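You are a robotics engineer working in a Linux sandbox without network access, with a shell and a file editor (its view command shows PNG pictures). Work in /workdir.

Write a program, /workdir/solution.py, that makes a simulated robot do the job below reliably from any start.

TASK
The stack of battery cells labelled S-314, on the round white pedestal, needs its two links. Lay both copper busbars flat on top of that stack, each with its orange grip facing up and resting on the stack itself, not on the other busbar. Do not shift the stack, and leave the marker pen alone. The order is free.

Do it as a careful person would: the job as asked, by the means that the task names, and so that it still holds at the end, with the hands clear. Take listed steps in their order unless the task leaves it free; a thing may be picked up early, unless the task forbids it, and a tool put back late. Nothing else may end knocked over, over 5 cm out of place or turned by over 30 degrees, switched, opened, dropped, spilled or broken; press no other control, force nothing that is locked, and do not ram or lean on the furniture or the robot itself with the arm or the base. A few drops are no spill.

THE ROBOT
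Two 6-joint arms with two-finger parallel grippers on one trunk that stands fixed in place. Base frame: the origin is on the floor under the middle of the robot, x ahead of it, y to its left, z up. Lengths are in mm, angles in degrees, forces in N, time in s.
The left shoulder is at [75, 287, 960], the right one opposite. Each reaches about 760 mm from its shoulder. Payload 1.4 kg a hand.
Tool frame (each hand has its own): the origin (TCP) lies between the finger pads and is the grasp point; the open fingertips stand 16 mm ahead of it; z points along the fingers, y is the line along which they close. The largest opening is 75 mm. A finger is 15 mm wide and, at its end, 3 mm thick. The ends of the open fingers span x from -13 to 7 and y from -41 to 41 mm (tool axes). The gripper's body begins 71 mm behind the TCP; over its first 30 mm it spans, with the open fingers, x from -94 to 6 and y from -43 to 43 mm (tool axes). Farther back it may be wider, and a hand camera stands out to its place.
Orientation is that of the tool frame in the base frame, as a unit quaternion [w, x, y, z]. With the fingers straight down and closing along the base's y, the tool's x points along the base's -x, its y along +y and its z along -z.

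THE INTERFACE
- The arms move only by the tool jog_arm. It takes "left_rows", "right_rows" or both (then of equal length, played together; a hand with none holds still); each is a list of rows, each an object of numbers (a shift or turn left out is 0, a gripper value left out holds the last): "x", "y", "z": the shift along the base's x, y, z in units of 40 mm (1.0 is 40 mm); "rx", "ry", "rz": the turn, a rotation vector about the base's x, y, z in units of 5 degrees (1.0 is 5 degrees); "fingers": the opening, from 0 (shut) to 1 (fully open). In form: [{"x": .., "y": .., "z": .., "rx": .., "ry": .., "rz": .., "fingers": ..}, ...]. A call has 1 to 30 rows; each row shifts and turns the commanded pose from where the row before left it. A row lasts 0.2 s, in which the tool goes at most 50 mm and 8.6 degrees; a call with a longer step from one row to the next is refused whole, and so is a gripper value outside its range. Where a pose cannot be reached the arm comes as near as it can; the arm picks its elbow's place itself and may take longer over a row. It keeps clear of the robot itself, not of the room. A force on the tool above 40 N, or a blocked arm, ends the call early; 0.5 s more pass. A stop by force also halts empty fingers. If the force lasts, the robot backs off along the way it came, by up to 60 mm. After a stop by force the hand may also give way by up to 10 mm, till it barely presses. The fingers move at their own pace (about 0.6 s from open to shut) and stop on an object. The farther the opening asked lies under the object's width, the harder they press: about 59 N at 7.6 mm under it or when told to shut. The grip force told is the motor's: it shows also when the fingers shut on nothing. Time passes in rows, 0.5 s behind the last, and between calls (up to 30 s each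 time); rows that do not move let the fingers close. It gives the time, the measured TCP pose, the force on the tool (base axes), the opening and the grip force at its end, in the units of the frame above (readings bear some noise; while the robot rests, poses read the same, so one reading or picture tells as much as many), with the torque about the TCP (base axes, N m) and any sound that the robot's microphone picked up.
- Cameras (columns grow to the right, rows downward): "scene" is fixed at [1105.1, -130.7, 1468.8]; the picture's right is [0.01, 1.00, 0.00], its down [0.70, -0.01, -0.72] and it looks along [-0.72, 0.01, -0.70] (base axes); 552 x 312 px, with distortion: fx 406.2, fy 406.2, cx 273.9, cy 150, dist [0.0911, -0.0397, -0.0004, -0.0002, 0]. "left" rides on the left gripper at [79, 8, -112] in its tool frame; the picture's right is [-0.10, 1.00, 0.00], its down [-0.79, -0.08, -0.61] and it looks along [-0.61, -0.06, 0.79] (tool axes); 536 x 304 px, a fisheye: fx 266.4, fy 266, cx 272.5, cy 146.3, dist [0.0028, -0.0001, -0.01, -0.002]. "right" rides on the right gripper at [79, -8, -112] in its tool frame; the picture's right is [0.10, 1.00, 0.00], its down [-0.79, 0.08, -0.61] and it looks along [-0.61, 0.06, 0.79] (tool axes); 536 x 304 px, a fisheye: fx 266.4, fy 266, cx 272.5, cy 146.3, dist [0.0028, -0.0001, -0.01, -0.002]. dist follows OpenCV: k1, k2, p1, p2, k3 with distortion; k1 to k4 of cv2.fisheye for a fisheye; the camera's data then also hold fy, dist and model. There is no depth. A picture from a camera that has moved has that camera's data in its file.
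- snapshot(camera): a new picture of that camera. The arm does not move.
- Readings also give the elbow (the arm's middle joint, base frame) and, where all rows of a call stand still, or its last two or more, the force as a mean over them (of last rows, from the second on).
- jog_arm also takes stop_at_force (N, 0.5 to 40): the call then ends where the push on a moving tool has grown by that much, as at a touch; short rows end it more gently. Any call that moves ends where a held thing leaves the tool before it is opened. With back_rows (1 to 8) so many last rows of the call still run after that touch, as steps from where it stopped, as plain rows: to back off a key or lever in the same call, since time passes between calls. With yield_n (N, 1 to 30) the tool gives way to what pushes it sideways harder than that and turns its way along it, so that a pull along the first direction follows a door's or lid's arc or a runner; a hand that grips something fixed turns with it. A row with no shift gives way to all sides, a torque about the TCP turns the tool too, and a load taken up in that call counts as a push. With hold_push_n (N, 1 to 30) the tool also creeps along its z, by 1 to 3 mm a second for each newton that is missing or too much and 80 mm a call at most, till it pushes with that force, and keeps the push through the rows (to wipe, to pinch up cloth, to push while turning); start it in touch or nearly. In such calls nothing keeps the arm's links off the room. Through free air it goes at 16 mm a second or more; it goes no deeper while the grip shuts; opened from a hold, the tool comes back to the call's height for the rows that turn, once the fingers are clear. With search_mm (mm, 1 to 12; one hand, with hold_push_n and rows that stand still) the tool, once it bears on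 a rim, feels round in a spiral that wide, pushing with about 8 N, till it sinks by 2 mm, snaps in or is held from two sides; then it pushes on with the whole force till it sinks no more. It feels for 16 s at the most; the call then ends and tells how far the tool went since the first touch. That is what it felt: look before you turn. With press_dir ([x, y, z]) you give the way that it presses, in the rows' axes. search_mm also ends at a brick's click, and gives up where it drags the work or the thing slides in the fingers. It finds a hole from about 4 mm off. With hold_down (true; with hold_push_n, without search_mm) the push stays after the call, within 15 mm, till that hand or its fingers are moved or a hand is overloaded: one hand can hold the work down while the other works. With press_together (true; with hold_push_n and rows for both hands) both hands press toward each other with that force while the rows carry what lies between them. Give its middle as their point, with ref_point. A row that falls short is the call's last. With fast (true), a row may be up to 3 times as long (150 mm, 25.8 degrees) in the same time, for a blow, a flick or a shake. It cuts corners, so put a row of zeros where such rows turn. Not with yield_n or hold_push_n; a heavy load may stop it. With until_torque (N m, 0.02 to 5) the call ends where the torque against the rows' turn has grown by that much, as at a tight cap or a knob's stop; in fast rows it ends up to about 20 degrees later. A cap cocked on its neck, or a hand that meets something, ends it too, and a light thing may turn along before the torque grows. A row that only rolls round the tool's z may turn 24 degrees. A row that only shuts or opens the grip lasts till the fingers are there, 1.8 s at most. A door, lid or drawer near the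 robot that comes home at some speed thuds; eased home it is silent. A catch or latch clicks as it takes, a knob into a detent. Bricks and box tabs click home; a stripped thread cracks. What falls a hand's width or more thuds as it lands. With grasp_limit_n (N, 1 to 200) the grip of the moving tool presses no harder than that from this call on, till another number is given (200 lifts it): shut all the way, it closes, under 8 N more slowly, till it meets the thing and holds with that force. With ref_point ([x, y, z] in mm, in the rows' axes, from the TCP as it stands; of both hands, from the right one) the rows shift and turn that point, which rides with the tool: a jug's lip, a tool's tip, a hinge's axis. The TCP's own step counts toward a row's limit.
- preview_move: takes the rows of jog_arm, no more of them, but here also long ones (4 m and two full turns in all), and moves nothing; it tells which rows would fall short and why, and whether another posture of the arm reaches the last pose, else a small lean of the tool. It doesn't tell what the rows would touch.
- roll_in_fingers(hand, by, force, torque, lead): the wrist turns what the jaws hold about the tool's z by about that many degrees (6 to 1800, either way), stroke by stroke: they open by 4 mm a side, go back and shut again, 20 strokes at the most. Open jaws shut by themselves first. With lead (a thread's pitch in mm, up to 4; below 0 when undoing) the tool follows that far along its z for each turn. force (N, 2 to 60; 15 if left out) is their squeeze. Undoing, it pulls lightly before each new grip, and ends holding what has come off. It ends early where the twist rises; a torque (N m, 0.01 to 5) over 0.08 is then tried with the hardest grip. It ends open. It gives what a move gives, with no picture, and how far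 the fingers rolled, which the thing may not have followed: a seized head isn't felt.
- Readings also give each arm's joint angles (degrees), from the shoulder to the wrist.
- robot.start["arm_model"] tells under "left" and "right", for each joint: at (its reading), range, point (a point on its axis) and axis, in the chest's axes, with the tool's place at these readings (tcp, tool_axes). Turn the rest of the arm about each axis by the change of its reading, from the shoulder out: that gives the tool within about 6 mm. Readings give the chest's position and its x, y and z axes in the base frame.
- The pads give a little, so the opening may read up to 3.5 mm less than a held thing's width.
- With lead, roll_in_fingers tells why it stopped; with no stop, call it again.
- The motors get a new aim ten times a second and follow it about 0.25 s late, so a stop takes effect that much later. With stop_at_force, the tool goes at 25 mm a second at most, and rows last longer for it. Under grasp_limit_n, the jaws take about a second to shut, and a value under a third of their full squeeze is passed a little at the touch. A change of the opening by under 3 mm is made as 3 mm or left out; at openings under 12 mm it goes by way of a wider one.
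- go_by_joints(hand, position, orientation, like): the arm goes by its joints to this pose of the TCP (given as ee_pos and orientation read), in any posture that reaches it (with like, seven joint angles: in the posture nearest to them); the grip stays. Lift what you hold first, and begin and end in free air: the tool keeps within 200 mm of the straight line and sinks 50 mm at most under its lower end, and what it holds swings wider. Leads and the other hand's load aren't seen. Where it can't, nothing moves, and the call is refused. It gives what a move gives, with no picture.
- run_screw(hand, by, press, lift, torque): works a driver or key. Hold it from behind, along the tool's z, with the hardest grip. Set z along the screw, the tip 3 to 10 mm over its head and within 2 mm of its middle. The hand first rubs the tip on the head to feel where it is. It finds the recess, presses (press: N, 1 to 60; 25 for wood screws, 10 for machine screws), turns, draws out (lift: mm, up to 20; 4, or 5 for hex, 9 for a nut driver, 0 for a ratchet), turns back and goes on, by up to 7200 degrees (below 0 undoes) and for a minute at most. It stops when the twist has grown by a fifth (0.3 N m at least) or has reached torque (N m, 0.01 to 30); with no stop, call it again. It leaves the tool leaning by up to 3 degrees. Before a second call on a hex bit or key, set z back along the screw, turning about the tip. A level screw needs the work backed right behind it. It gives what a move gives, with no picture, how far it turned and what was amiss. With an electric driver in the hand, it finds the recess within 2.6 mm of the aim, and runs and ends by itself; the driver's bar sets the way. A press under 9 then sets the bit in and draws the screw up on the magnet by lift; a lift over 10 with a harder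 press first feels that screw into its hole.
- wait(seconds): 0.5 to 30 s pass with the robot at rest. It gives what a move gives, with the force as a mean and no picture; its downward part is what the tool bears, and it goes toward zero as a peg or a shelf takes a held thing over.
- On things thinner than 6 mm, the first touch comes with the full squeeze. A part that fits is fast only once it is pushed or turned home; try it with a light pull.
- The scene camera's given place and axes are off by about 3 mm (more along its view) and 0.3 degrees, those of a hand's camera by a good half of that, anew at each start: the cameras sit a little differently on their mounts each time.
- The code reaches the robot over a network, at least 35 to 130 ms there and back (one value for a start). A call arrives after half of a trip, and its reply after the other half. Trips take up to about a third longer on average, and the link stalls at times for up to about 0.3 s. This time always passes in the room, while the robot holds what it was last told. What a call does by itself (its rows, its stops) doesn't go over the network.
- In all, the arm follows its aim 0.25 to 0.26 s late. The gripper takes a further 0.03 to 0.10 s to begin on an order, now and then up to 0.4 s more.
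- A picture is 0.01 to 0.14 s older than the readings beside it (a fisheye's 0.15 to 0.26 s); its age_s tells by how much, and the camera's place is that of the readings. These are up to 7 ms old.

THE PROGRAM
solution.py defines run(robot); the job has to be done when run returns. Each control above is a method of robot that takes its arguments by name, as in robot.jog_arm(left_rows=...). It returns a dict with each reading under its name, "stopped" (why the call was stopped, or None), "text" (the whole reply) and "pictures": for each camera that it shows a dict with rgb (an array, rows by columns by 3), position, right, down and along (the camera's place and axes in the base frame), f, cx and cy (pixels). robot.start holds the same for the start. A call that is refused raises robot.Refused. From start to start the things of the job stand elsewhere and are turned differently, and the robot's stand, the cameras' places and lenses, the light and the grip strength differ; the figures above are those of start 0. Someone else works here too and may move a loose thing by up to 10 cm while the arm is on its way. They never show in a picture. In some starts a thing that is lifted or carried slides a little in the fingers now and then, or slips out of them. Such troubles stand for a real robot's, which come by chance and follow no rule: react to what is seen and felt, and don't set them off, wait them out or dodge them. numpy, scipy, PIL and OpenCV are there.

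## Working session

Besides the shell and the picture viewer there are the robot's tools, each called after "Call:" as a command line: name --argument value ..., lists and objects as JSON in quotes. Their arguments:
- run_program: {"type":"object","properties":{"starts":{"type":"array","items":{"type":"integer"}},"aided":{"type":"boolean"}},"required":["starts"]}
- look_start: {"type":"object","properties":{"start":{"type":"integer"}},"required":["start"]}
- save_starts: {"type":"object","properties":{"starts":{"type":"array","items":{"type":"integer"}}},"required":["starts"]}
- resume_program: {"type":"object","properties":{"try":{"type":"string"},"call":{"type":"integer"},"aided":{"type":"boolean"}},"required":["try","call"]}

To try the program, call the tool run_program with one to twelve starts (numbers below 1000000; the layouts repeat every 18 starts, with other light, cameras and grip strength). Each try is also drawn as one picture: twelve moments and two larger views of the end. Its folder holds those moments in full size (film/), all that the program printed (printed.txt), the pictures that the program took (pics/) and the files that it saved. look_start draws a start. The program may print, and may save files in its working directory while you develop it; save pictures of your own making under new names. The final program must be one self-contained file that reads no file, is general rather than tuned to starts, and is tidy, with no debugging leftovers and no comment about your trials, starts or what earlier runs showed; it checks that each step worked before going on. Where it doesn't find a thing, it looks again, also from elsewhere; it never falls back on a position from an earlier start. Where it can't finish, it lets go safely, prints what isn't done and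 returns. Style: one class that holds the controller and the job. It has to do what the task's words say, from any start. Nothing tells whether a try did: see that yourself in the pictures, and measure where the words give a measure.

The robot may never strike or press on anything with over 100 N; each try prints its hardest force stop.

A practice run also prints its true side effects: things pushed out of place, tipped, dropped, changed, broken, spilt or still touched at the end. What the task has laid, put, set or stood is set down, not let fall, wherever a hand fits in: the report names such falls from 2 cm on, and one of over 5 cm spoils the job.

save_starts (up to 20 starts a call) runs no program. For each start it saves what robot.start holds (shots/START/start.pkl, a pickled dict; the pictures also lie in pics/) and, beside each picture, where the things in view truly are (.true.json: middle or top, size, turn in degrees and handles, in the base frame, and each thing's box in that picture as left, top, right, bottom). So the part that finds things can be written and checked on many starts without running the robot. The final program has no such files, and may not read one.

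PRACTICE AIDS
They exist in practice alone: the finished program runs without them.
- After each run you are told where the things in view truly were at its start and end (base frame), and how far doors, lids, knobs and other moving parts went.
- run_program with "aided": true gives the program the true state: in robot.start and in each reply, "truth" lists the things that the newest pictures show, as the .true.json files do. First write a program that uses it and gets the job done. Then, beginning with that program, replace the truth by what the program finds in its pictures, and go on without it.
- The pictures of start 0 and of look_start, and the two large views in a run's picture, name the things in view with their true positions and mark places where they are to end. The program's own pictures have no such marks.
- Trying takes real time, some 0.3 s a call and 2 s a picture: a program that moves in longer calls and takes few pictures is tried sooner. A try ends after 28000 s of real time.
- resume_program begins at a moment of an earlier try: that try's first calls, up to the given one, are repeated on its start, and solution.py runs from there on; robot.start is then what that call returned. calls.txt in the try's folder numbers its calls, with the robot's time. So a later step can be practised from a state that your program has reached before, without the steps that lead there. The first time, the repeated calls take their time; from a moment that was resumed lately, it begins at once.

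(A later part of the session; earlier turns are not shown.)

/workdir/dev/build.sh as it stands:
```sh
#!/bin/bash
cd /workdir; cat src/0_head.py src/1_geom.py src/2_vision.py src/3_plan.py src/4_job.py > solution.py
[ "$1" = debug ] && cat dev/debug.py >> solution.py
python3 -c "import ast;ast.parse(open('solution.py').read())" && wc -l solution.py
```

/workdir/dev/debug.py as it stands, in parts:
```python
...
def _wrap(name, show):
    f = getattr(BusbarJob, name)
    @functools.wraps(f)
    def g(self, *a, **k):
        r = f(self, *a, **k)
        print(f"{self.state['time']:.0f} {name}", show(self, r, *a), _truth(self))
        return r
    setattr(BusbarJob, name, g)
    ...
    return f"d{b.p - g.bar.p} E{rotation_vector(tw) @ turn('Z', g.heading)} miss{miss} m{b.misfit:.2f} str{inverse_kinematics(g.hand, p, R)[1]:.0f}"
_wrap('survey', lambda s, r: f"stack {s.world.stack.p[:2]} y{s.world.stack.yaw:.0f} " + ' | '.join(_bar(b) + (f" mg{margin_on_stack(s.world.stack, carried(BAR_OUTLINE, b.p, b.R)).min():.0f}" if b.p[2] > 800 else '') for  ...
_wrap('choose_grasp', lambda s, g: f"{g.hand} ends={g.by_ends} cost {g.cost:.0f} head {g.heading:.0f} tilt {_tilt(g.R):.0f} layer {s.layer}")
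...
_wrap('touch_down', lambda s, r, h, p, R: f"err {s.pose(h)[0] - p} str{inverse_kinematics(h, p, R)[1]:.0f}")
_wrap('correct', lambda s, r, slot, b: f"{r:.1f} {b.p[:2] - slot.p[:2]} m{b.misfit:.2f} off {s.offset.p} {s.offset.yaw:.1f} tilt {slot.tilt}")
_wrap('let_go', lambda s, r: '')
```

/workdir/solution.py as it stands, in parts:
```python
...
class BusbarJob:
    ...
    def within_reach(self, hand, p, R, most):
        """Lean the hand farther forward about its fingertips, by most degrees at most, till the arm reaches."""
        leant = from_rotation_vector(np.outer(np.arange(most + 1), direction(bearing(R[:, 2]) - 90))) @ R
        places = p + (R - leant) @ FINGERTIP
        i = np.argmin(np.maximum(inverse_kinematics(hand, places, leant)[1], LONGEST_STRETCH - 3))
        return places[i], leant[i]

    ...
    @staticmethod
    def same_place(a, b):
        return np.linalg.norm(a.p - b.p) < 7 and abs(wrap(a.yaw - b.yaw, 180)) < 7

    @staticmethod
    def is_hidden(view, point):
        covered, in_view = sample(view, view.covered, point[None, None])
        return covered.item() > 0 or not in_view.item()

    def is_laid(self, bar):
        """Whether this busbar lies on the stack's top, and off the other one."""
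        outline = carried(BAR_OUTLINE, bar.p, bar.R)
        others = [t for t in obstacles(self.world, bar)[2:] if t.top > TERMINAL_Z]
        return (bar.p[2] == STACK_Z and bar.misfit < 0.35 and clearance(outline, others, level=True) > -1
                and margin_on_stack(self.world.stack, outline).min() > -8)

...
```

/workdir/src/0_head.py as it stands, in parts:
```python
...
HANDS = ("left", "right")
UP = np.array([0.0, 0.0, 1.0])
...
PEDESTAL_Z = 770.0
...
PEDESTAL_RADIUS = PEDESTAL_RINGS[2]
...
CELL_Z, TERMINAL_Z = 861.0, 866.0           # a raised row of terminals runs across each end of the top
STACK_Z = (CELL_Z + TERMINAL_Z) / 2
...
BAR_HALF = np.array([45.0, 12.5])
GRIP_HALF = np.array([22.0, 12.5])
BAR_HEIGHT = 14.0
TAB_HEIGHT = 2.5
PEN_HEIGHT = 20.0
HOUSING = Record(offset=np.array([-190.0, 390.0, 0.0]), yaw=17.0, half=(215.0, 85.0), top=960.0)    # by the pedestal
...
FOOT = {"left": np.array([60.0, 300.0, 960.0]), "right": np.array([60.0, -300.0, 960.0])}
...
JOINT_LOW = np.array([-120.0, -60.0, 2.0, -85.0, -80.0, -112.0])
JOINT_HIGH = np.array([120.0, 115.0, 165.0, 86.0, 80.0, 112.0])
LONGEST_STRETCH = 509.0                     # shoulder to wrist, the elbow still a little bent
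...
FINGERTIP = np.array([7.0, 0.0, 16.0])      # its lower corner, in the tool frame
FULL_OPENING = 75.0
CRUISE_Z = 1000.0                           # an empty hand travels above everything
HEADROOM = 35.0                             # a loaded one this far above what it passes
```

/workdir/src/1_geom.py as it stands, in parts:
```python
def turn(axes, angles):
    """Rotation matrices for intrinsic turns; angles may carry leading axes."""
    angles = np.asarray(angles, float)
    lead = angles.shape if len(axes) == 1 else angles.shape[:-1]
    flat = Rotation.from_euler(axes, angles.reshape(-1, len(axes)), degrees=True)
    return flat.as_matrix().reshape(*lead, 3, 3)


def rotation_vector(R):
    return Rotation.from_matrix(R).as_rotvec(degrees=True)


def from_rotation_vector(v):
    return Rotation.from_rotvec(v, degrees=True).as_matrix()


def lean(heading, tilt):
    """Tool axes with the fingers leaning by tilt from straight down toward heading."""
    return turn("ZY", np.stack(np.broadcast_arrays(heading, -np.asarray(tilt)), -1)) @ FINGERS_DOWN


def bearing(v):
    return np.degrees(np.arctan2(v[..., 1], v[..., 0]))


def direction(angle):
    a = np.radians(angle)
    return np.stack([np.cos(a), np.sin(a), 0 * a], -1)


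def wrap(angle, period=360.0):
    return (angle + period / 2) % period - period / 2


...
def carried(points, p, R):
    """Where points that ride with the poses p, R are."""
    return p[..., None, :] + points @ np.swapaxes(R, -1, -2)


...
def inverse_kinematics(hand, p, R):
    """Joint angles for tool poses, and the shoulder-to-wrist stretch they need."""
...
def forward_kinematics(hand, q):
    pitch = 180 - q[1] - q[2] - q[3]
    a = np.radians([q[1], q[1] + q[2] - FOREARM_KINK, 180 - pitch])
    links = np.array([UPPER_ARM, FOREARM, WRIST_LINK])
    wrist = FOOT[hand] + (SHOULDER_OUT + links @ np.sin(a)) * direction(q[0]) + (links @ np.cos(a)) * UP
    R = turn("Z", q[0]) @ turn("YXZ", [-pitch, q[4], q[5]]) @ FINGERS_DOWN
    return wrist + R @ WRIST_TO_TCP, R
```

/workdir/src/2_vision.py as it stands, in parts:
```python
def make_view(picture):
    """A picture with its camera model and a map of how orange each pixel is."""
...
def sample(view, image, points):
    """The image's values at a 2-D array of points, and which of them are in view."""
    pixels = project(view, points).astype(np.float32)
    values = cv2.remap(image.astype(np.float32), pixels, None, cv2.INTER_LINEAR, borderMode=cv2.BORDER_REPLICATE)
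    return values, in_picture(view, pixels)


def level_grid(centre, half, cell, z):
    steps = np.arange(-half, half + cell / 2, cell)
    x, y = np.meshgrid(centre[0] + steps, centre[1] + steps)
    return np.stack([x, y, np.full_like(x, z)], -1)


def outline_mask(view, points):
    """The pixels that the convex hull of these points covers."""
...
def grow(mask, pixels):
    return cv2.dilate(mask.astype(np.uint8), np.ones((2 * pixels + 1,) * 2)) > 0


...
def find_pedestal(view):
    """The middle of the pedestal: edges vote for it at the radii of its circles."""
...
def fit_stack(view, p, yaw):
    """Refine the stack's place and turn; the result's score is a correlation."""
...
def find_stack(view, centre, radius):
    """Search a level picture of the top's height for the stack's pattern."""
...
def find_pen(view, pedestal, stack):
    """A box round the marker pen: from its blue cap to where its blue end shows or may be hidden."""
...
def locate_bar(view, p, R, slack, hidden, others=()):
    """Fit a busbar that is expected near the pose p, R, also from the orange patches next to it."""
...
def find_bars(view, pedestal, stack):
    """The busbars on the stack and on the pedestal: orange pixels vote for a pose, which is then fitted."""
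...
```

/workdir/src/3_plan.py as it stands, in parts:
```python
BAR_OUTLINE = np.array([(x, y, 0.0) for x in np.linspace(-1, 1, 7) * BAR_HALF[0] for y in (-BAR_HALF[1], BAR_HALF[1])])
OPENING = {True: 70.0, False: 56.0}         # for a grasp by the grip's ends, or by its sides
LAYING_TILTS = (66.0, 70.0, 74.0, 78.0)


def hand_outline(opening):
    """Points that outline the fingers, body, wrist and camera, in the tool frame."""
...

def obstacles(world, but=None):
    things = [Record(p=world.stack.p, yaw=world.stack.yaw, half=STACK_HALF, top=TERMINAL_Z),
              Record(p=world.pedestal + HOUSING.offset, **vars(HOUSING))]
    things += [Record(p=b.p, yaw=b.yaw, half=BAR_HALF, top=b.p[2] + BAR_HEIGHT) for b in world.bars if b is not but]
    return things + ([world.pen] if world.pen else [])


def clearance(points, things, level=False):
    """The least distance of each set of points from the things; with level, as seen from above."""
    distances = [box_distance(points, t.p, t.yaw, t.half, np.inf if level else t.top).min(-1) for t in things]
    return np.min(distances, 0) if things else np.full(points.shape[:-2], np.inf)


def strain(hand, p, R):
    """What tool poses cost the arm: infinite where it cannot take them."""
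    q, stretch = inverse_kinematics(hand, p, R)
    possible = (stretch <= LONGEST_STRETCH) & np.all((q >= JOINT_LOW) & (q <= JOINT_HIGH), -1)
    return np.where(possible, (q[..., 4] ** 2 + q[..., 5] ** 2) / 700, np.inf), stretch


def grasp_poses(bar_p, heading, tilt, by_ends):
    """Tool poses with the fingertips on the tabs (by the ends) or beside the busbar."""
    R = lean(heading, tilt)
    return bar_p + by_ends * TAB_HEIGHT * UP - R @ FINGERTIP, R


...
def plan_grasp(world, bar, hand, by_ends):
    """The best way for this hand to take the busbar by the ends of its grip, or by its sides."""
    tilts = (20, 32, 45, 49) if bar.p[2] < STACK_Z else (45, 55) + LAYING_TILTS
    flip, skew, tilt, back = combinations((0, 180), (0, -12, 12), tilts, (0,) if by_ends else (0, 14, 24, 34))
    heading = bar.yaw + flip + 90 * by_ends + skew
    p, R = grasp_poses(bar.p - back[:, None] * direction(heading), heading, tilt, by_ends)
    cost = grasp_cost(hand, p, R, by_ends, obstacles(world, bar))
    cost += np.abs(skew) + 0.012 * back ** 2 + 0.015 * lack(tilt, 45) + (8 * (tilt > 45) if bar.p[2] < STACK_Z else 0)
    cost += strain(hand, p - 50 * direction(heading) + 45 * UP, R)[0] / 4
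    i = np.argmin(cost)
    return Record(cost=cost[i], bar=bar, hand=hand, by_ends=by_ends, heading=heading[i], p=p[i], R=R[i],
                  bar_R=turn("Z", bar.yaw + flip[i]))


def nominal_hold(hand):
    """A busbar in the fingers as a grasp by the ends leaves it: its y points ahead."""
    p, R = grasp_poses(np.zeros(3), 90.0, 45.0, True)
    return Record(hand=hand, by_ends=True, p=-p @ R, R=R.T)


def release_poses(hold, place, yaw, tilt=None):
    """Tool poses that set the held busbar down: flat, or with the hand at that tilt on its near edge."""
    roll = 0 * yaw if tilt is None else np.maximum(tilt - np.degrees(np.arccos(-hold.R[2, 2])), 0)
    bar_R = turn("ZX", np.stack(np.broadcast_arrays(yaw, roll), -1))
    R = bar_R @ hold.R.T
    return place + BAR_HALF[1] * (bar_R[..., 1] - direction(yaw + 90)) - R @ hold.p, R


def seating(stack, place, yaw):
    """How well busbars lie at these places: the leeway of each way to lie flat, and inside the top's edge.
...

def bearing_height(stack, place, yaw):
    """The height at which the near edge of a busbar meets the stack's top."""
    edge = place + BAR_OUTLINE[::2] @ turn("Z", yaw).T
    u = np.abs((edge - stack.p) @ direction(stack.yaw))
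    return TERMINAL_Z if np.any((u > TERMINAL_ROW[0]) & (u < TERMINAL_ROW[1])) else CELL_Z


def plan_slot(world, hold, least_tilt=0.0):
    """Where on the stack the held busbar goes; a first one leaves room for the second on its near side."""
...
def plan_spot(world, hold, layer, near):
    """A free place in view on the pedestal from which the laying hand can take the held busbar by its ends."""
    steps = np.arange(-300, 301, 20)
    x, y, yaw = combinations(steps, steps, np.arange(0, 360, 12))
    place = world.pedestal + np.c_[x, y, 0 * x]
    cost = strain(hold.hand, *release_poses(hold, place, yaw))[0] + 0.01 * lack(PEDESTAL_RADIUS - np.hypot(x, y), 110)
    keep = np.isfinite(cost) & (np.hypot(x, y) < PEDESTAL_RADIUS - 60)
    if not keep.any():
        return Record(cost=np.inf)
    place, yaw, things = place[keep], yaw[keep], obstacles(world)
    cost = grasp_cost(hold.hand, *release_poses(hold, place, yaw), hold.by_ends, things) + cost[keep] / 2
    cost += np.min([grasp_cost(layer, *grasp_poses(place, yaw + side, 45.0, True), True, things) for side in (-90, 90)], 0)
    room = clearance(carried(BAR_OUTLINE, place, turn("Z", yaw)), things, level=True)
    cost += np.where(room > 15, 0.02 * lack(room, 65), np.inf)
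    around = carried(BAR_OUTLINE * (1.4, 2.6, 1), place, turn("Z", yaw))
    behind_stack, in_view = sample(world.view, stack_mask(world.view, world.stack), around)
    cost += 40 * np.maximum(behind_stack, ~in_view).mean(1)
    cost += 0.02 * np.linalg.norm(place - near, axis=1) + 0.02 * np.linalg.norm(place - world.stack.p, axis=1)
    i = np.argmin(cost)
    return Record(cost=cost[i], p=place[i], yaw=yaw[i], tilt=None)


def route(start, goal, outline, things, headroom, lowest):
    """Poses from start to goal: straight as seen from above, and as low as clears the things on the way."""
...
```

View /workdir/ov.png

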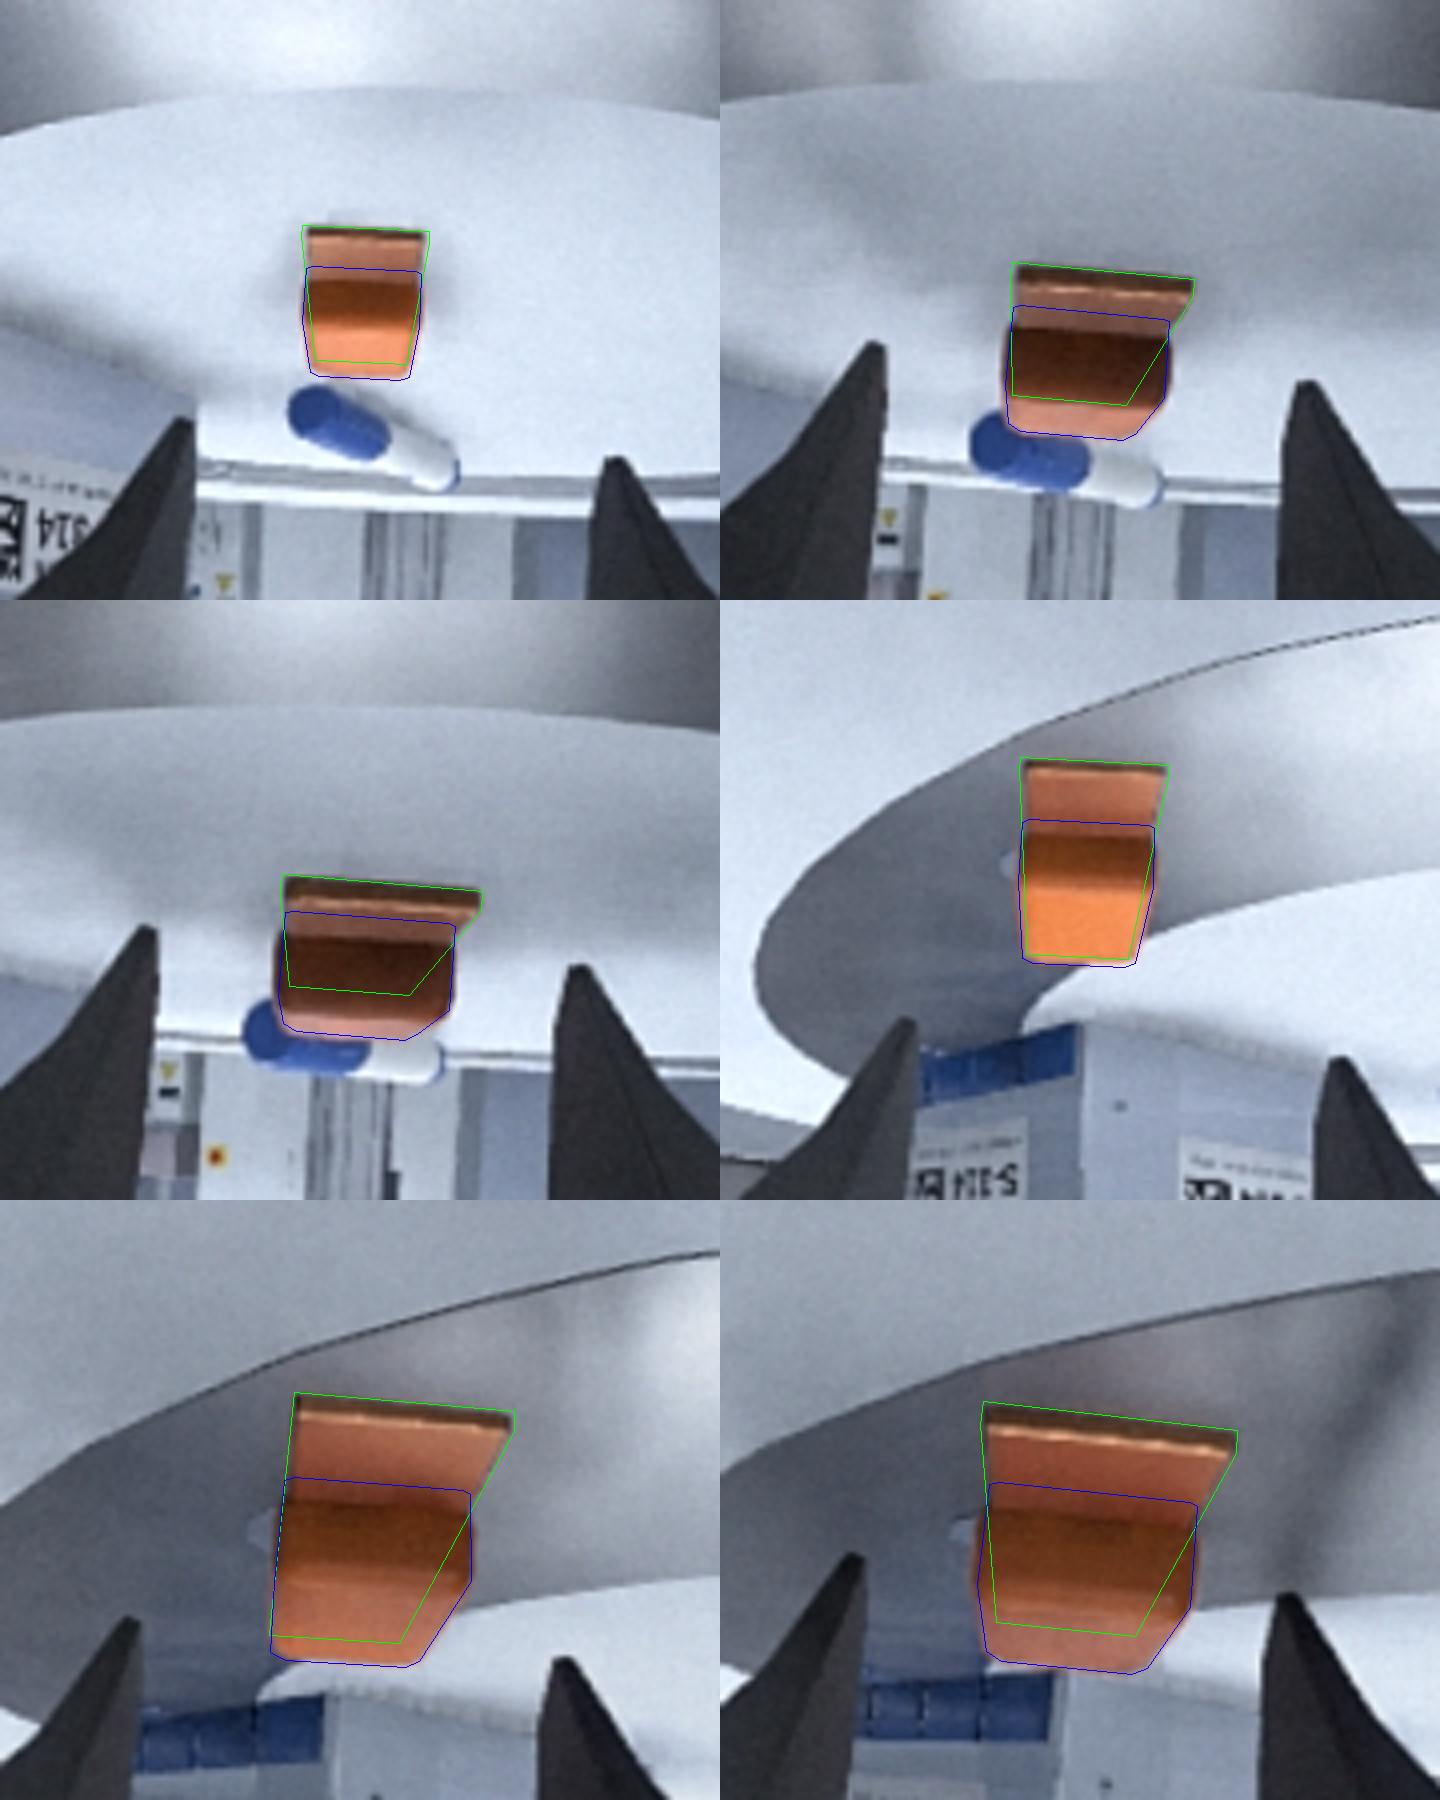

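```bash
cd /workdir && cp -r src src_v1 && python3 - <<'EOF'
def sub(path, pairs):
    s=open(path).read()
    for a,b in pairs:
        assert s.count(a)==1,(path,a,s.count(a))
        s=s.replace(a,b)
    open(path,'w').write(s)

sub('src/0_head.py',[
("TAB_HEIGHT = 2.5\n","TAB_HEIGHT = 2.5                            # also that of the centre of mass\n"),
("FULL_OPENING = 75.0\n","HAND_CAMERA = np.array([79.0, 0.0, -112.0])\nFULL_OPENING = 75.0\nPEDESTAL_TILT = 49.0                        # leaning farther, the camera would touch the pedestal\n"),
])
sub('src/1_geom.py',[
('''def bearing(v):''','''def tilt_of(R):
    return np.degrees(np.arccos(np.clip(-R[2, 2], -1, 1)))


def bearing(v):'''),
])
sub('src/3_plan.py',[
("tilts = (20, 32, 45, 49) if bar.p[2] < STACK_Z else (45, 55) + LAYING_TILTS","tilts = (20, 32, 45, PEDESTAL_TILT) if bar.p[2] < STACK_Z else (45, 55) + LAYING_TILTS"),
("cost += np.abs(skew) + 0.012","cost += 2.5 * np.abs(skew) + 0.012"),
('''def release_poses(hold, place, yaw, tilt=None):
    """Tool poses that set the held busbar down: flat, or with the hand at that tilt on its near edge."""
    roll = 0 * yaw if tilt is None else np.maximum(tilt - np.degrees(np.arccos(-hold.R[2, 2])), 0)
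    bar_R = turn("ZX", np.stack(np.broadcast_arrays(yaw, roll), -1))
    R = bar_R @ hold.R.T
    return place + BAR_HALF[1] * (bar_R[..., 1] - direction(yaw + 90)) - R @ hold.p, R
''','''def settling(bar_R):
    """How a busbar that stands on an edge shifts when it is let go: its centre of mass sinks straight down."""
    return TAB_HEIGHT * bar_R[..., 2] * (1, 1, 0) - (np.abs(bar_R[..., 2, :2]) @ BAR_HALF)[..., None] * UP


def release_poses(hold, place, yaw, tilt):
    """Tool poses that set the held busbar down; it stands on an edge unless tilt is that of the grasp."""
    tipped = tilt - tilt_of(hold.R)
    angles = (yaw, tipped, 0) if hold.by_ends else (yaw, 0, -tipped)
    bar_R = turn("ZXY", np.stack(np.broadcast_arrays(*angles), -1))
    R = bar_R @ hold.R.T
    return place - settling(bar_R) - R @ hold.p, R
'''),
('''    place = world.pedestal + np.c_[x, y, 0 * x]
    cost = strain(hold.hand, *release_poses(hold, place, yaw))[0] + 0.01''','''    place, tilt = world.pedestal + np.c_[x, y, 0 * x], min(tilt_of(hold.R), PEDESTAL_TILT)
    cost = strain(hold.hand, *release_poses(hold, place, yaw, tilt))[0] + 0.01'''),
("*release_poses(hold, place, yaw), hold.by_ends","*release_poses(hold, place, yaw, tilt), hold.by_ends"),
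("yaw=yaw[i], tilt=None)","yaw=yaw[i], tilt=tilt)"),
])
EOF
cat > src/4_job.py <<'EOF'


class Setback(Exception):
    """A step did not go as planned; the job looks again and goes on from there."""


class BusbarJob:
    """The controller of the two arms, and the job that they do."""

    def __init__(self, robot):
        self.robot, self.state = robot, robot.start
        self.aim = {hand: self.pose(hand) for hand in HANDS}        # the commanded poses
        self.sense = {hand: np.zeros(6) for hand in HANDS}          # the way each joint last went
        self.resting = set()
        self.world = Record(view=None, pedestal=None, stack=None, pen=None, bars=[])
        self.hold = None                                            # the busbar in hand, in the tool frame
        self.layer = None                                           # the hand that works on the stack
        self.offset = None                                          # there: its readings less the picture's
        self.failed_grasps = []

    # Moving

    def pose(self, hand):
        w, x, y, z = self.state[hand + "_orientation"]
        return np.array(self.state[hand + "_ee_pos"], float), Rotation.from_quat([x, y, z, w]).as_matrix()

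    def width(self, hand):
        return self.state[hand + "_gripper_width"]

    @staticmethod
    def dead_band(q):
        """How far each joint stays behind its aim, held by its friction."""
        return np.array([0.2, max(0.5, 0.3 + 0.85 * np.sin(np.radians(q[1]))), 0.5, 0.5, 0.3, 0.3])

    def command(self, hand, aims, opening=None):
        """Lead the commanded pose through these aims, and let the arm settle."""
        rows, last = [], self.aim[hand]
        for aim in aims:
            row = np.r_[(aim[0] - last[0]) / 40, rotation_vector(aim[1] @ last[1].T) / 5]
            pieces = int(max(np.linalg.norm(row[:3]) / 1.2, np.linalg.norm(row[3:]) / 1.65)) + 1
            rows += [dict(zip(("x", "y", "z", "rx", "ry", "rz"), (row / pieces).tolist())) for _ in range(pieces)]
            last = aim
        rows.append({"x": 0.0})
        if opening is not None:
            rows[0]["fingers"] = float(opening / FULL_OPENING)
        self.resting.discard(hand)
        for first in range(0, len(rows), 30):
            self.state = self.robot.jog_arm(**{hand + "_rows": rows[first:first + 30]})
            if self.state["stopped"]:
                self.aim[hand], self.sense[hand] = self.pose(hand), np.zeros(6)
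                raise Setback(self.state["stopped"])
        self.aim[hand] = last

    def move(self, hand, poses, step, opening=None):
        """Go through these poses by step a row, aiming ahead by each joint's dead band."""
        p, R = self.pose(hand)
        q, sense, aims = inverse_kinematics(hand, p, R)[0], self.sense[hand], []
        for goal_p, goal_R in poses:
            shift, spin = goal_p - p, rotation_vector(goal_R @ R.T)
            count = int(max(np.linalg.norm(shift) / step, np.linalg.norm(spin) / 6.0)) + 1
            for part in np.arange(1, count + 1) / count:
                before, q = q, inverse_kinematics(hand, p + part * shift, from_rotation_vector(part * spin) @ R)[0]
                q = np.clip(q, JOINT_LOW, JOINT_HIGH)
                sense = np.clip(sense + (q - before) / 0.15, -1, 1)
                aims.append(forward_kinematics(hand, q + sense * self.dead_band(q)))
            p, R = goal_p, goal_R
        self.sense[hand] = sense
        self.command(hand, aims, opening)

    def lift(self, hand, height):
        p, R = self.pose(hand)
        self.move(hand, [(p + height * UP, R)], step=9.0)

    def travel(self, hand, p, R, opening=None):
        """Go to a pose in free air: an empty hand high above everything, a loaded one just clear of it."""
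        outline, things, headroom, lowest = hand_outline(FULL_OPENING), [], HEADROOM, CRUISE_Z
        loaded = self.hold is not None and self.hold.hand == hand
        if loaded:
            outline = np.vstack([outline, carried(BAR_OUTLINE, self.hold.p, self.hold.R)])
            things, headroom, lowest = obstacles(self.world), HEADROOM + self.hold.sag, PEDESTAL_Z
        poses = route(self.pose(hand), (p, R), outline, things, headroom, lowest) + [(p, R)]
        self.move(hand, poses, step=22.0 if loaded else 35.0, opening=opening)
        reached = forward_kinematics(hand, inverse_kinematics(hand, p, R)[0])[0]
        if np.linalg.norm(self.pose(hand)[0] - reached) > 25:
            raise Setback(f"the {hand} hand did not get where it was sent")

    def rest(self):
        """Put the hands away in front of their shoulders."""
        for hand in HANDS:
            if hand not in self.resting:
                self.travel(hand, FOOT[hand] + (230.0, 0.0, 70.0), lean(0.0, 20.0))
                self.resting.add(hand)

    def touch_down(self, hand, p, R, start, step=4.0, steps=2):
        """Lower the hand from start above this pose till it no longer follows for so many steps; then ease the push."""
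        heights = []
        for above in np.arange(start, -30, -step):
            self.move(hand, [(p + above * UP, R)], step=8.0)
            heights.append(self.pose(hand)[0][2])
            if len(heights) > steps and heights[-1 - steps] - heights[-1] < 0.35 * step * steps:
                self.command(hand, [self.pose(hand)])
                self.sense[hand] = np.zeros(6)
                return
        raise Setback("the hand met nothing where it was to touch down")

    # Looking

    def look(self, camera):
        """A new view, with the pixels marked that a working hand covers."""
        view = make_view(self.robot.snapshot(camera=camera)["pictures"][camera])
        if camera in HANDS:
            view.covered = view.grey < 0.3 * view.level
            return view
        for hand in set(HANDS) - self.resting:
            outline = hand_outline(FULL_OPENING)
            if self.hold is not None and self.hold.hand == hand:
                outline = np.vstack([outline, carried(BAR_OUTLINE * (1.2, 1.8, 1), self.hold.p, self.hold.R)])
            view.covered |= grow(outline_mask(view, carried(outline, *self.pose(hand))), 5)
        return view

    def search(self, finder, name):
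        """Look again with the scene camera, then from several places with each hand's, till the finder has a result."""
        found = finder(self.look("scene"))
        for hand in ("right", "left"):
            for swing in (25.0, 45.0, 5.0):
                if found is None:
                    heading = -np.sign(FOOT[hand][1]) * swing
                    self.travel(hand, FOOT[hand] + 400 * direction(heading) + 45 * UP, lean(heading, 12.0), FULL_OPENING)
                    found = finder(self.aligned(self.look(hand)))
            self.rest()
        if found is None:
            raise Setback(f"{name} was not found")
        return found

    def aligned(self, view):
        """A hand camera's view, turned so that it shows the stack or the pedestal where that is known to be."""
        world, seen, known = self.world, None, None
        view.covered[:] = False
        if world.stack is not None:
            stack = find_stack(view, world.stack.p, 90)
            seen, known = stack and stack.p, world.stack.p
        elif world.pedestal is not None:
            seen, known = find_pedestal(view), world.pedestal
        if seen is not None:
            seen, known = ((v - view.position) / np.linalg.norm(v - view.position) for v in (seen, known))
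            view.axes = view.axes @ Rotation.from_rotvec(np.cross(seen, known)).as_matrix().T
        return view

    def survey(self):
        """Find everything anew, with the arms out of the way."""
        def stack_in(view):
            return find_stack(view, world.pedestal, PEDESTAL_RADIUS - 25)

        def loose_bar_in(view):
            bars = find_bars(view, world.pedestal, world.stack)
            return next((bar for bar in bars if bar.p[2] < STACK_Z and bar.seen > 0.5), None)

        world = self.world
        self.rest()
        world.view, world.stack, world.bars = self.look("scene"), None, []
        if world.pedestal is None:
            world.pedestal = find_pedestal(world.view)
        if world.pedestal is None:
            world.pedestal = self.search(find_pedestal, "the pedestal")
        world.stack = stack_in(world.view) or self.search(stack_in, "the stack")
        world.pen = find_pen(world.view, world.pedestal, world.stack) or world.pen
        world.bars = [bar for bar in find_bars(world.view, world.pedestal, world.stack) if bar.seen > 0.4]
        if len(world.bars) < 2 and all(bar.p[2] == STACK_Z for bar in world.bars):
            world.bars.append(self.search(loose_bar_in, "a busbar"))

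    def moved_since_survey(self):
        """Take in what the scene camera shows around a working hand; tell whether something lies elsewhere now."""
        world, view = self.world, self.look("scene")
        stack = fit_stack(view, world.stack.p, world.stack.yaw)
        if stack is None or stack.score < 0.75:
            stack = find_stack(view, world.stack.p, 130)
        moved = bool(stack) and stack.score > 0.8 and not same_place(stack, world.stack)
        if moved:
            world.stack = stack
        pen = find_pen(view, world.pedestal, world.stack)
        if pen and world.pen and not is_hidden(view, world.pen.cap) and np.linalg.norm(pen.cap - world.pen.cap) > 20:
            world.pen, moved = pen, True
        found = [bar for bar in find_bars(view, world.pedestal, world.stack) if bar.misfit < 0.3 and bar.seen > 0.7]
        new = [bar for bar in found if not any(same_place(bar, old) for old in world.bars)]
        for old in list(world.bars):
            if new and not is_hidden(view, old.p) and not any(same_place(bar, old) for bar in found):
                world.bars = [bar for bar in world.bars if bar is not old] + [new.pop()]
                moved = True
        return moved

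    def laid(self):
        return [bar for bar in self.world.bars if is_laid(self.world, bar)]

    # Taking a busbar

    def choose_grasp(self):
        """The easiest grasp on any busbar left; one that needs no setting down in between comes first."""
        world, laid = self.world, self.laid()
        loose = [bar for bar in world.bars if not any(bar is other for other in laid)]
        trial = Record(**{**vars(world), "bars": laid})
        costs = {hand: plan_slot(trial, nominal_hold(hand)).cost - 10 * (hand == self.layer) for hand in HANDS}
        if min(costs, key=costs.get) != self.layer:
            self.layer, self.offset = min(costs, key=costs.get), Record(p=np.zeros(3), yaw=0.0, tilt=0.0)
        if costs[self.layer] > CROWDED and laid:
            loose = laid
        loose = [bar for bar in loose if bar.p[2] == STACK_Z] or loose
        grasps = [plan_grasp(world, bar, hand, by_ends) for bar in loose for hand in HANDS for by_ends in (True, False)]
        for grasp in grasps:
            grasp.cost += 14 * (grasp.hand != self.layer or not grasp.by_ends)
            grasp.cost += 20 * sum(old.hand == grasp.hand and old.by_ends == grasp.by_ends
                                   and same_place(old.bar, grasp.bar) for old in self.failed_grasps)
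        grasp = min(grasps, key=lambda grasp: grasp.cost)
        if not np.isfinite(grasp.cost):
            raise Setback("no hand can reach the busbar")
        return grasp

    def sight(self, grasp, expected, slack):
        """The busbar to be grasped as the hand camera shows it, in the frame of the arm's readings."""
        view, twist = self.look(grasp.hand), expected.R @ grasp.bar_R.T
        others = [Record(p=expected.p + twist @ (bar.p - grasp.bar.p), R=twist @ bar.R)
                  for bar in self.world.bars if bar is not grasp.bar]
        bar = locate_bar(view, expected.p, expected.R, (slack,) * 3 + (4, 4, 8), view.covered, others)
        if bar is None or np.linalg.norm(rotation_vector(bar.R @ grasp.bar_R.T)) > 20:
            raise Setback("the busbar is not where it was seen")
        return bar

    def approach(self, grasp):
        """Guide the open fingers round the grip by the hand camera; gives the busbar as last seen.

        On the stack the camera ends up below the top, so there it looks from higher up and the last way is felt.
        """
        hand, ahead, wanted = grasp.hand, direction(grasp.heading), grasp.p - grasp.bar.p
        too_low = max(12 - (wanted + grasp.R @ HAND_CAMERA)[2], 0)
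        self.travel(hand, grasp.p - 50 * ahead + (45 + too_low) * UP, grasp.R, OPENING[grasp.by_ends])
        if self.moved_since_survey():
            raise Setback("something has been moved")
        bar = self.sight(grasp, Record(p=grasp.bar.p, R=grasp.bar_R), 20)
        for touching in (False, True) * 3:
            p, twist = self.pose(hand)[0], bar.R @ grasp.bar_R.T
            stand_off = -2 * ahead if touching else (22 + too_low) * UP - 8 * ahead
            goal = within_reach(hand, p + wanted + stand_off - (p - bar.p) @ twist, twist @ grasp.R)
            if touching:
                self.touch_down(hand, *goal, start=10.0 if too_low else 3.0, step=3.5, steps=1)
            else:
                self.move(hand, [goal], step=10.0)
            shift = self.pose(hand)[0] - p
            bar.p = bar.p + shift - twist @ shift
            if not (touching and too_low):
                bar = self.sight(grasp, bar, 10)
            (p, R), twist = self.pose(hand), bar.R @ grasp.bar_R.T
            miss = ((p + R @ FINGERTIP - bar.p) @ twist - wanted - grasp.R @ FINGERTIP) @ turn("Z", grasp.heading)
            if touching and np.all(np.abs(miss) < ((6.5, 8, 7.5) if grasp.by_ends else (9, 8, 9.5))):
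                return bar
        raise Setback("the fingers did not get round the grip")

    def take(self, grasp):
        """Grasp a busbar and lift it."""
        hand = grasp.hand
        self.failed_grasps.append(grasp)
        bar = self.approach(grasp)
        self.command(hand, [], opening=0.0)
        if abs(self.width(hand) - 2 * GRIP_HALF[0 if grasp.by_ends else 1]) > 7:
            raise Setback("the fingers did not close on the grip")
        self.failed_grasps.pop()
        p, R = self.pose(hand)
        twist = R.T @ turn("Z", bar.yaw) @ bar.R.T @ R      # the hand's true axes in those that are read
        self.hold = Record(hand=hand, by_ends=grasp.by_ends, width=self.width(hand), taken_at=(p, R), setbacks=0,
                           p=twist @ ((bar.p - p) @ R * (1, 0, 1)), R=twist @ R.T @ bar.R,
                           twist=twist, sag=bar.p[2] - grasp.bar.p[2])
        self.world.bars = [other for other in self.world.bars if other is not grasp.bar]
        self.lift(hand, HEADROOM)
        self.check_hold()

    def check_grip(self):
        if abs(self.width(self.hold.hand) - self.hold.width) > 8:
            raise Setback("the busbar has slipped")

    def check_hold(self):
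        """Measure how the busbar sits in the fingers now."""
        self.check_grip()
        hold = self.hold
        view, (p, R) = self.look(hold.hand), self.pose(hold.hand)
        R = R @ hold.twist.T
        bar = locate_bar(view, p + R @ hold.p, R @ hold.R, (8, 8, 8, 10, 10, 10), view.covered)
        if bar:
            hold.p, hold.R = (bar.p - p) @ R, R.T @ bar.R

    # Setting it down

    def release_pose(self, target):
        """The arm's reading that has the held busbar at its target; on the stack it leans as far as it must."""
        place = target.p + self.hold.sag * UP
        if target.p[2] == PEDESTAL_Z:
            return release_poses(self.hold, place, target.yaw, target.tilt)
        while True:
            p, R = release_poses(self.hold, place + self.offset.p, target.yaw + self.offset.yaw, target.tilt)
            if target.tilt >= GREATEST_TILT or inverse_kinematics(self.hold.hand, p, R)[1] < LONGEST_STRETCH - 3:
                return p, R
            target.tilt += 1

    def hover(self, plan):
        """Carry the busbar to just above the place that plan gives, and plan anew if things have changed."""
        for _ in range(3):
            target = plan()
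            if not np.isfinite(target.cost):
                raise Setback("there is no place for the busbar within reach")
            p, R = self.release_pose(target)
            self.travel(self.hold.hand, p + HEADROOM * UP, R)
            before = self.hold.R
            self.check_hold()
            if not self.moved_since_survey() and np.linalg.norm(rotation_vector(self.hold.R @ before.T)) < 10:
                return target
        raise Setback("things do not stay where they were seen")

    def let_go(self):
        """Open the fingers on the busbar that has been set down, and lift them off it."""
        hand, self.hold = self.hold.hand, None
        self.command(hand, [], opening=min(self.width(hand) + 18, FULL_OPENING))
        self.lift(hand, 30.0)

    def set_aside(self):
        """Set the busbar down on the pedestal, where the laying hand can take it by its ends."""
        hand = self.hold.hand
        spot = self.hover(lambda: plan_spot(self.world, self.hold, self.layer, self.pose(hand)[0]))
        self.touch_down(hand, *self.release_pose(spot), start=12.0)
        self.let_go()

    def put_back(self):
        """Set whatever the fingers hold down where it was taken, however it hangs in them."""
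        hand, (p, R) = self.hold.hand, self.hold.taken_at
        self.lift(hand, 25.0)
        self.travel(hand, p + 60 * UP, R)
        self.touch_down(hand, p, R, start=48.0)
        self.let_go()

    def measure_held(self, slot):
        """Where the scene camera shows that the busbar, touching the stack, will come to lie."""
        view, (p, R) = self.look("scene"), self.pose(self.hold.hand)
        bar = Record(p=p + R @ self.hold.p - self.offset.p, R=turn("Z", -self.offset.yaw) @ R @ self.hold.R)
        fingers, height = view.covered & (view.grey < 0.45 * view.level), slot.p[2]
        for _ in range(2):
            origin = np.r_[bar.p[:2], height - settling(bar.R)[2]]
            bar = locate_bar(view, origin, bar.R, (14, 14, 0, 0, 0, 10), fingers, self.world.bars)
            if bar is None:
                raise Setback("the held busbar was not seen on the stack")
            place = bar.p + settling(bar.R)
            height = bearing_height(self.world.stack, place, bar.yaw)
        return Record(p=place, yaw=bar.yaw)

    def correct(self, slot, bar):
        """Take the held busbar's miss of its slot into the offset; gives how much it matters."""
        miss, turned = (bar.p - slot.p) * (1, 1, 0), wrap(bar.yaw - slot.yaw)
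        self.offset.p, self.offset.yaw = self.offset.p - miss, self.offset.yaw - turned
        return np.hypot(miss @ direction(slot.yaw + 90), 0.7 * miss @ direction(slot.yaw)) + 0.5 * abs(turned)

    def lay(self):
        """Set the busbar on the stack, and let go once the scene camera shows it in its slot."""
        hand = self.hold.hand
        slot = self.hover(lambda: plan_slot(self.world, self.hold, self.offset.tilt))
        for allowed in (3.5, 4.0, 5.0, 6.5, 9.0):
            p, R = self.release_pose(slot)
            self.move(hand, [(p + 25 * UP, R)], step=10.0)
            self.touch_down(hand, p, R, start=12.0)
            self.check_grip()
            bar = self.measure_held(slot)
            self.offset.tilt = slot.tilt
            self.offset.p[2] += self.pose(hand)[0][2] - p[2]
            if self.correct(slot, bar) < allowed:
                return self.let_go()
            self.lift(hand, 25.0)
        raise Setback("the busbar did not come to its slot")

    # The job

    def recover(self, giving_up=False):
        """After a setback: put back a busbar that is held badly or keeps failing, and free the fingers."""
        hold = self.hold
        if hold is not None and self.width(hold.hand) > EMPTY_WIDTH:
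            hold.setbacks += 1
            if giving_up or hold.setbacks > 1 or abs(self.width(hold.hand) - hold.width) > 8:
                self.put_back()
            return
        self.hold = None
        for hand in set(HANDS) - self.resting:
            if EMPTY_WIDTH < self.width(hand) < 55:
                self.command(hand, [], opening=self.width(hand) + 18)

    def step(self):
        """Do the next thing that is needed; gives True once both busbars are seen in place."""
        if self.hold is None:
            self.survey()
            if len(self.laid()) == 2:
                return True
            self.take(self.choose_grasp())
        if self.hold.hand == self.layer and self.hold.by_ends:
            self.lay()
        else:
            self.set_aside()
        return False

    def give_up(self, reason):
        """Leave everything safe, and tell what is not done."""
        try:
            self.recover(giving_up=True)
            self.rest()
        except (Setback, self.robot.Refused) as setback:
            print(f"The hands could not be put away: {setback}.")
        print(f"Not done: {2 - len(self.laid())} of the two busbars not seen lying on the stack ({reason}).")

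    def work(self):
        setbacks = []
        for _ in range(MOST_STEPS):
            try:
                if setbacks:
                    self.recover()
                if self.step():
                    print("Both busbars lie on the stack.")
                    return
                setbacks = []
            except (Setback, self.robot.Refused) as setback:
                print(f"Setback: {setback}.")
                setbacks.append(str(setback))
                if setbacks.count(setbacks[-1]) > 4:
                    break
        self.give_up(setbacks[-1] if setbacks else "it took too many tries")


def run(robot):
    BusbarJob(robot).work()
EOF
python3 - <<'EOF'
def sub(path, pairs):
    s=open(path).read()
    for a,b in pairs:
        assert s.count(a)==1,(path,a,s.count(a))
        s=s.replace(a,b)
    open(path,'w').write(s)
sub('/workdir/src/0_head.py',[
("FULL_OPENING = 75.0\n","FULL_OPENING, EMPTY_WIDTH = 75.0, 1.0\n"),
("CRUISE_Z =","LAYING_TILTS, GREATEST_TILT = (66.0, 70.0, 74.0, 78.0), 82.0\nOPENING = {True: 70.0, False: 56.0}         # for a grasp by the grip's ends, or by its sides\nCRUISE_Z ="),
("this far above what it passes\n","this far above what it passes\nCROWDED = 90.0                              # at this cost of the second slot, the first busbar is laid anew\nMOST_STEPS = 24\n"),
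])
sub('/workdir/src/2_vision.py',[
('''def level_grid(''','''def is_hidden(view, point):
    covered, in_view = sample(view, view.covered, point[None, None])
    return covered.item() > 0 or not in_view.item()


def level_grid('''),
])
sub('/workdir/src/3_plan.py',[
('''OPENING = {True: 70.0, False: 56.0}         # for a grasp by the grip's ends, or by its sides
LAYING_TILTS = (66.0, 70.0, 74.0, 78.0)
''',''),
('''def obstacles(''','''def same_place(a, b):
    return np.linalg.norm(a.p - b.p) < 7 and abs(wrap(a.yaw - b.yaw, 180)) < 7


def obstacles('''),
('''def grasp_poses(''','''def within_reach(hand, p, R):
    """Lean the hand a few degrees farther forward about its fingertips, till the arm reaches."""
    leant = from_rotation_vector(np.outer(np.arange(7), direction(bearing(R[:, 2]) - 90))) @ R
    places = p + (R - leant) @ FINGERTIP
    i = np.argmin(np.maximum(inverse_kinematics(hand, places, leant)[1], LONGEST_STRETCH - 3))
    return places[i], leant[i]


def grasp_poses('''),
('''def bearing_height(''','''def is_laid(world, bar):
    """Whether this busbar lies flat on the stack's top, and off the other one."""
    if bar.p[2] != STACK_Z or bar.misfit > 0.35:
        return False
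    sight_line = bar.p - world.view.position
    places = bar.p + np.outer(np.array([CELL_Z, TERMINAL_Z, STACK_Z]) - STACK_Z, sight_line / sight_line[2])
    ways, margin = seating(world.stack, places, np.full(3, bar.yaw))
    others = [t for t in obstacles(world, bar)[2:] if t.top > TERMINAL_Z]
    return (np.any((ways.diagonal() > -3) & (margin > -10))
            and clearance(carried(BAR_OUTLINE, bar.p, bar.R), others, level=True) > -1)


def bearing_height('''),
])
sub('/workdir/dev/debug.py',[
("m{b.misfit:.2f} off","off"),
("_wrap('let_go', lambda s, r: '')","_wrap('let_go', lambda s, r: '')\n_wrap('put_back', lambda s, r: '')\n_wrap('search', lambda s, r, f, n: f'{n} {getattr(r, \"p\", r)}')"),
("""if b.p[2] > 800 else '')""","""+ f" way{seating(s.world.stack, b.p[None], np.array([b.yaw]))[0].ravel()} laid={is_laid(s.world, b)}" if b.p[2] > 800 else '')"""),
])
EOF
cat dev/t3.py; dev/build.sh debug
```

```text
exec(open('/workdir/dev/lib.py').read())
for s in map(int,sys.argv[1:]):
    v=make_view(start(s)['pictures']['scene']);ped=find_pedestal(v);st=find_stack(v,ped,330)
    w=Record(view=v,pedestal=ped,stack=st,pen=find_pen(v,ped,st),bars=find_bars(v,ped,st))
    t0=time.time()
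    sl={h:plan_slot(w,nominal_hold(h)) for h in HANDS};H=min(sl,key=lambda h:sl[h].cost);S=sl[H];t1=time.time()
    p,R=release_poses(nominal_hold(H),S.p,S.yaw,S.tilt)
    m=margin_on_stack(st,carried(BAR_OUTLINE,S.p,turn('Z',S.yaw))).min()
    w2=Record(**vars(w));w2.bars=[Record(p=S.p,yaw=S.yaw)];S2=plan_slot(w2,nominal_hold(H),S.tilt)
    m2=margin_on_stack(st,carried(BAR_OUTLINE,S2.p,turn('Z',S2.yaw))).min()
    print(s,H,[round(sl[h].cost) if np.isfinite(sl[h].cost) else '-' for h in HANDS],'tilt',S.tilt,'str %.0f'%strain(H,p,R)[1],'off %.0f'%wrap(S.yaw+90-bearing(S.p-FOOT[H])),'m %.0f %.0f gap %.0f'%(m,m2,np.linalg.norm(S2.p-S.p)-25),'%.1fs'%(t1-t0))
    for X in (S,S2): print('      u %.0f v %.0f a %.0f'%(*((X.p-st.p)@turn('Z',st.yaw))[:2],wrap(X.yaw-st.yaw,180)),seating(st,X.p,X.yaw)[0],X.tilt,end='')
    print()
    if os.environ.get('S'): continue
    for b in w.bars:
        o=f'    {b.p[:2].round()} '
        G=[plan_grasp(w,b,h,e) for h in HANDS for e in (True,False)]
        o+=' '.join(f"{g.hand[0]}{'E' if g.by_ends else 'S'}:{g.cost:.0f}" for g in G)
        g=min(G,key=lambda g:g.cost+(0 if g.hand==H and g.by_ends else 14))
        o+=f" -> {g.hand} {g.by_ends} tilt {np.degrees(np.arccos(-g.R[2,2])):.0f} off {wrap(g.heading-bearing(g.p-FOOT[g.hand])):.0f} back {np.linalg.norm((g.p+g.R@FINGERTIP-b.p)[:2]):.0f} str {strain(g.hand,g.p,g.R)[1]:.0f}"
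        if not(g.hand==H and g.by_ends):
            hold=Record(hand=g.hand,by_ends=g.by_ends,p=(b.p-g.p)@g.R,R=g.R.T@g.bar_R);w3=Record(**vars(w));w3.bars=[x for x in w.bars if x is not b]
            t0=time.time();sp=plan_spot(w3,hold,H,b.p);o+=f' spot {sp.p[:2]} {sp.yaw} cost {sp.cost:.0f} {time.time()-t0:.1f}s'
        print(o)
1163 solution.py
```

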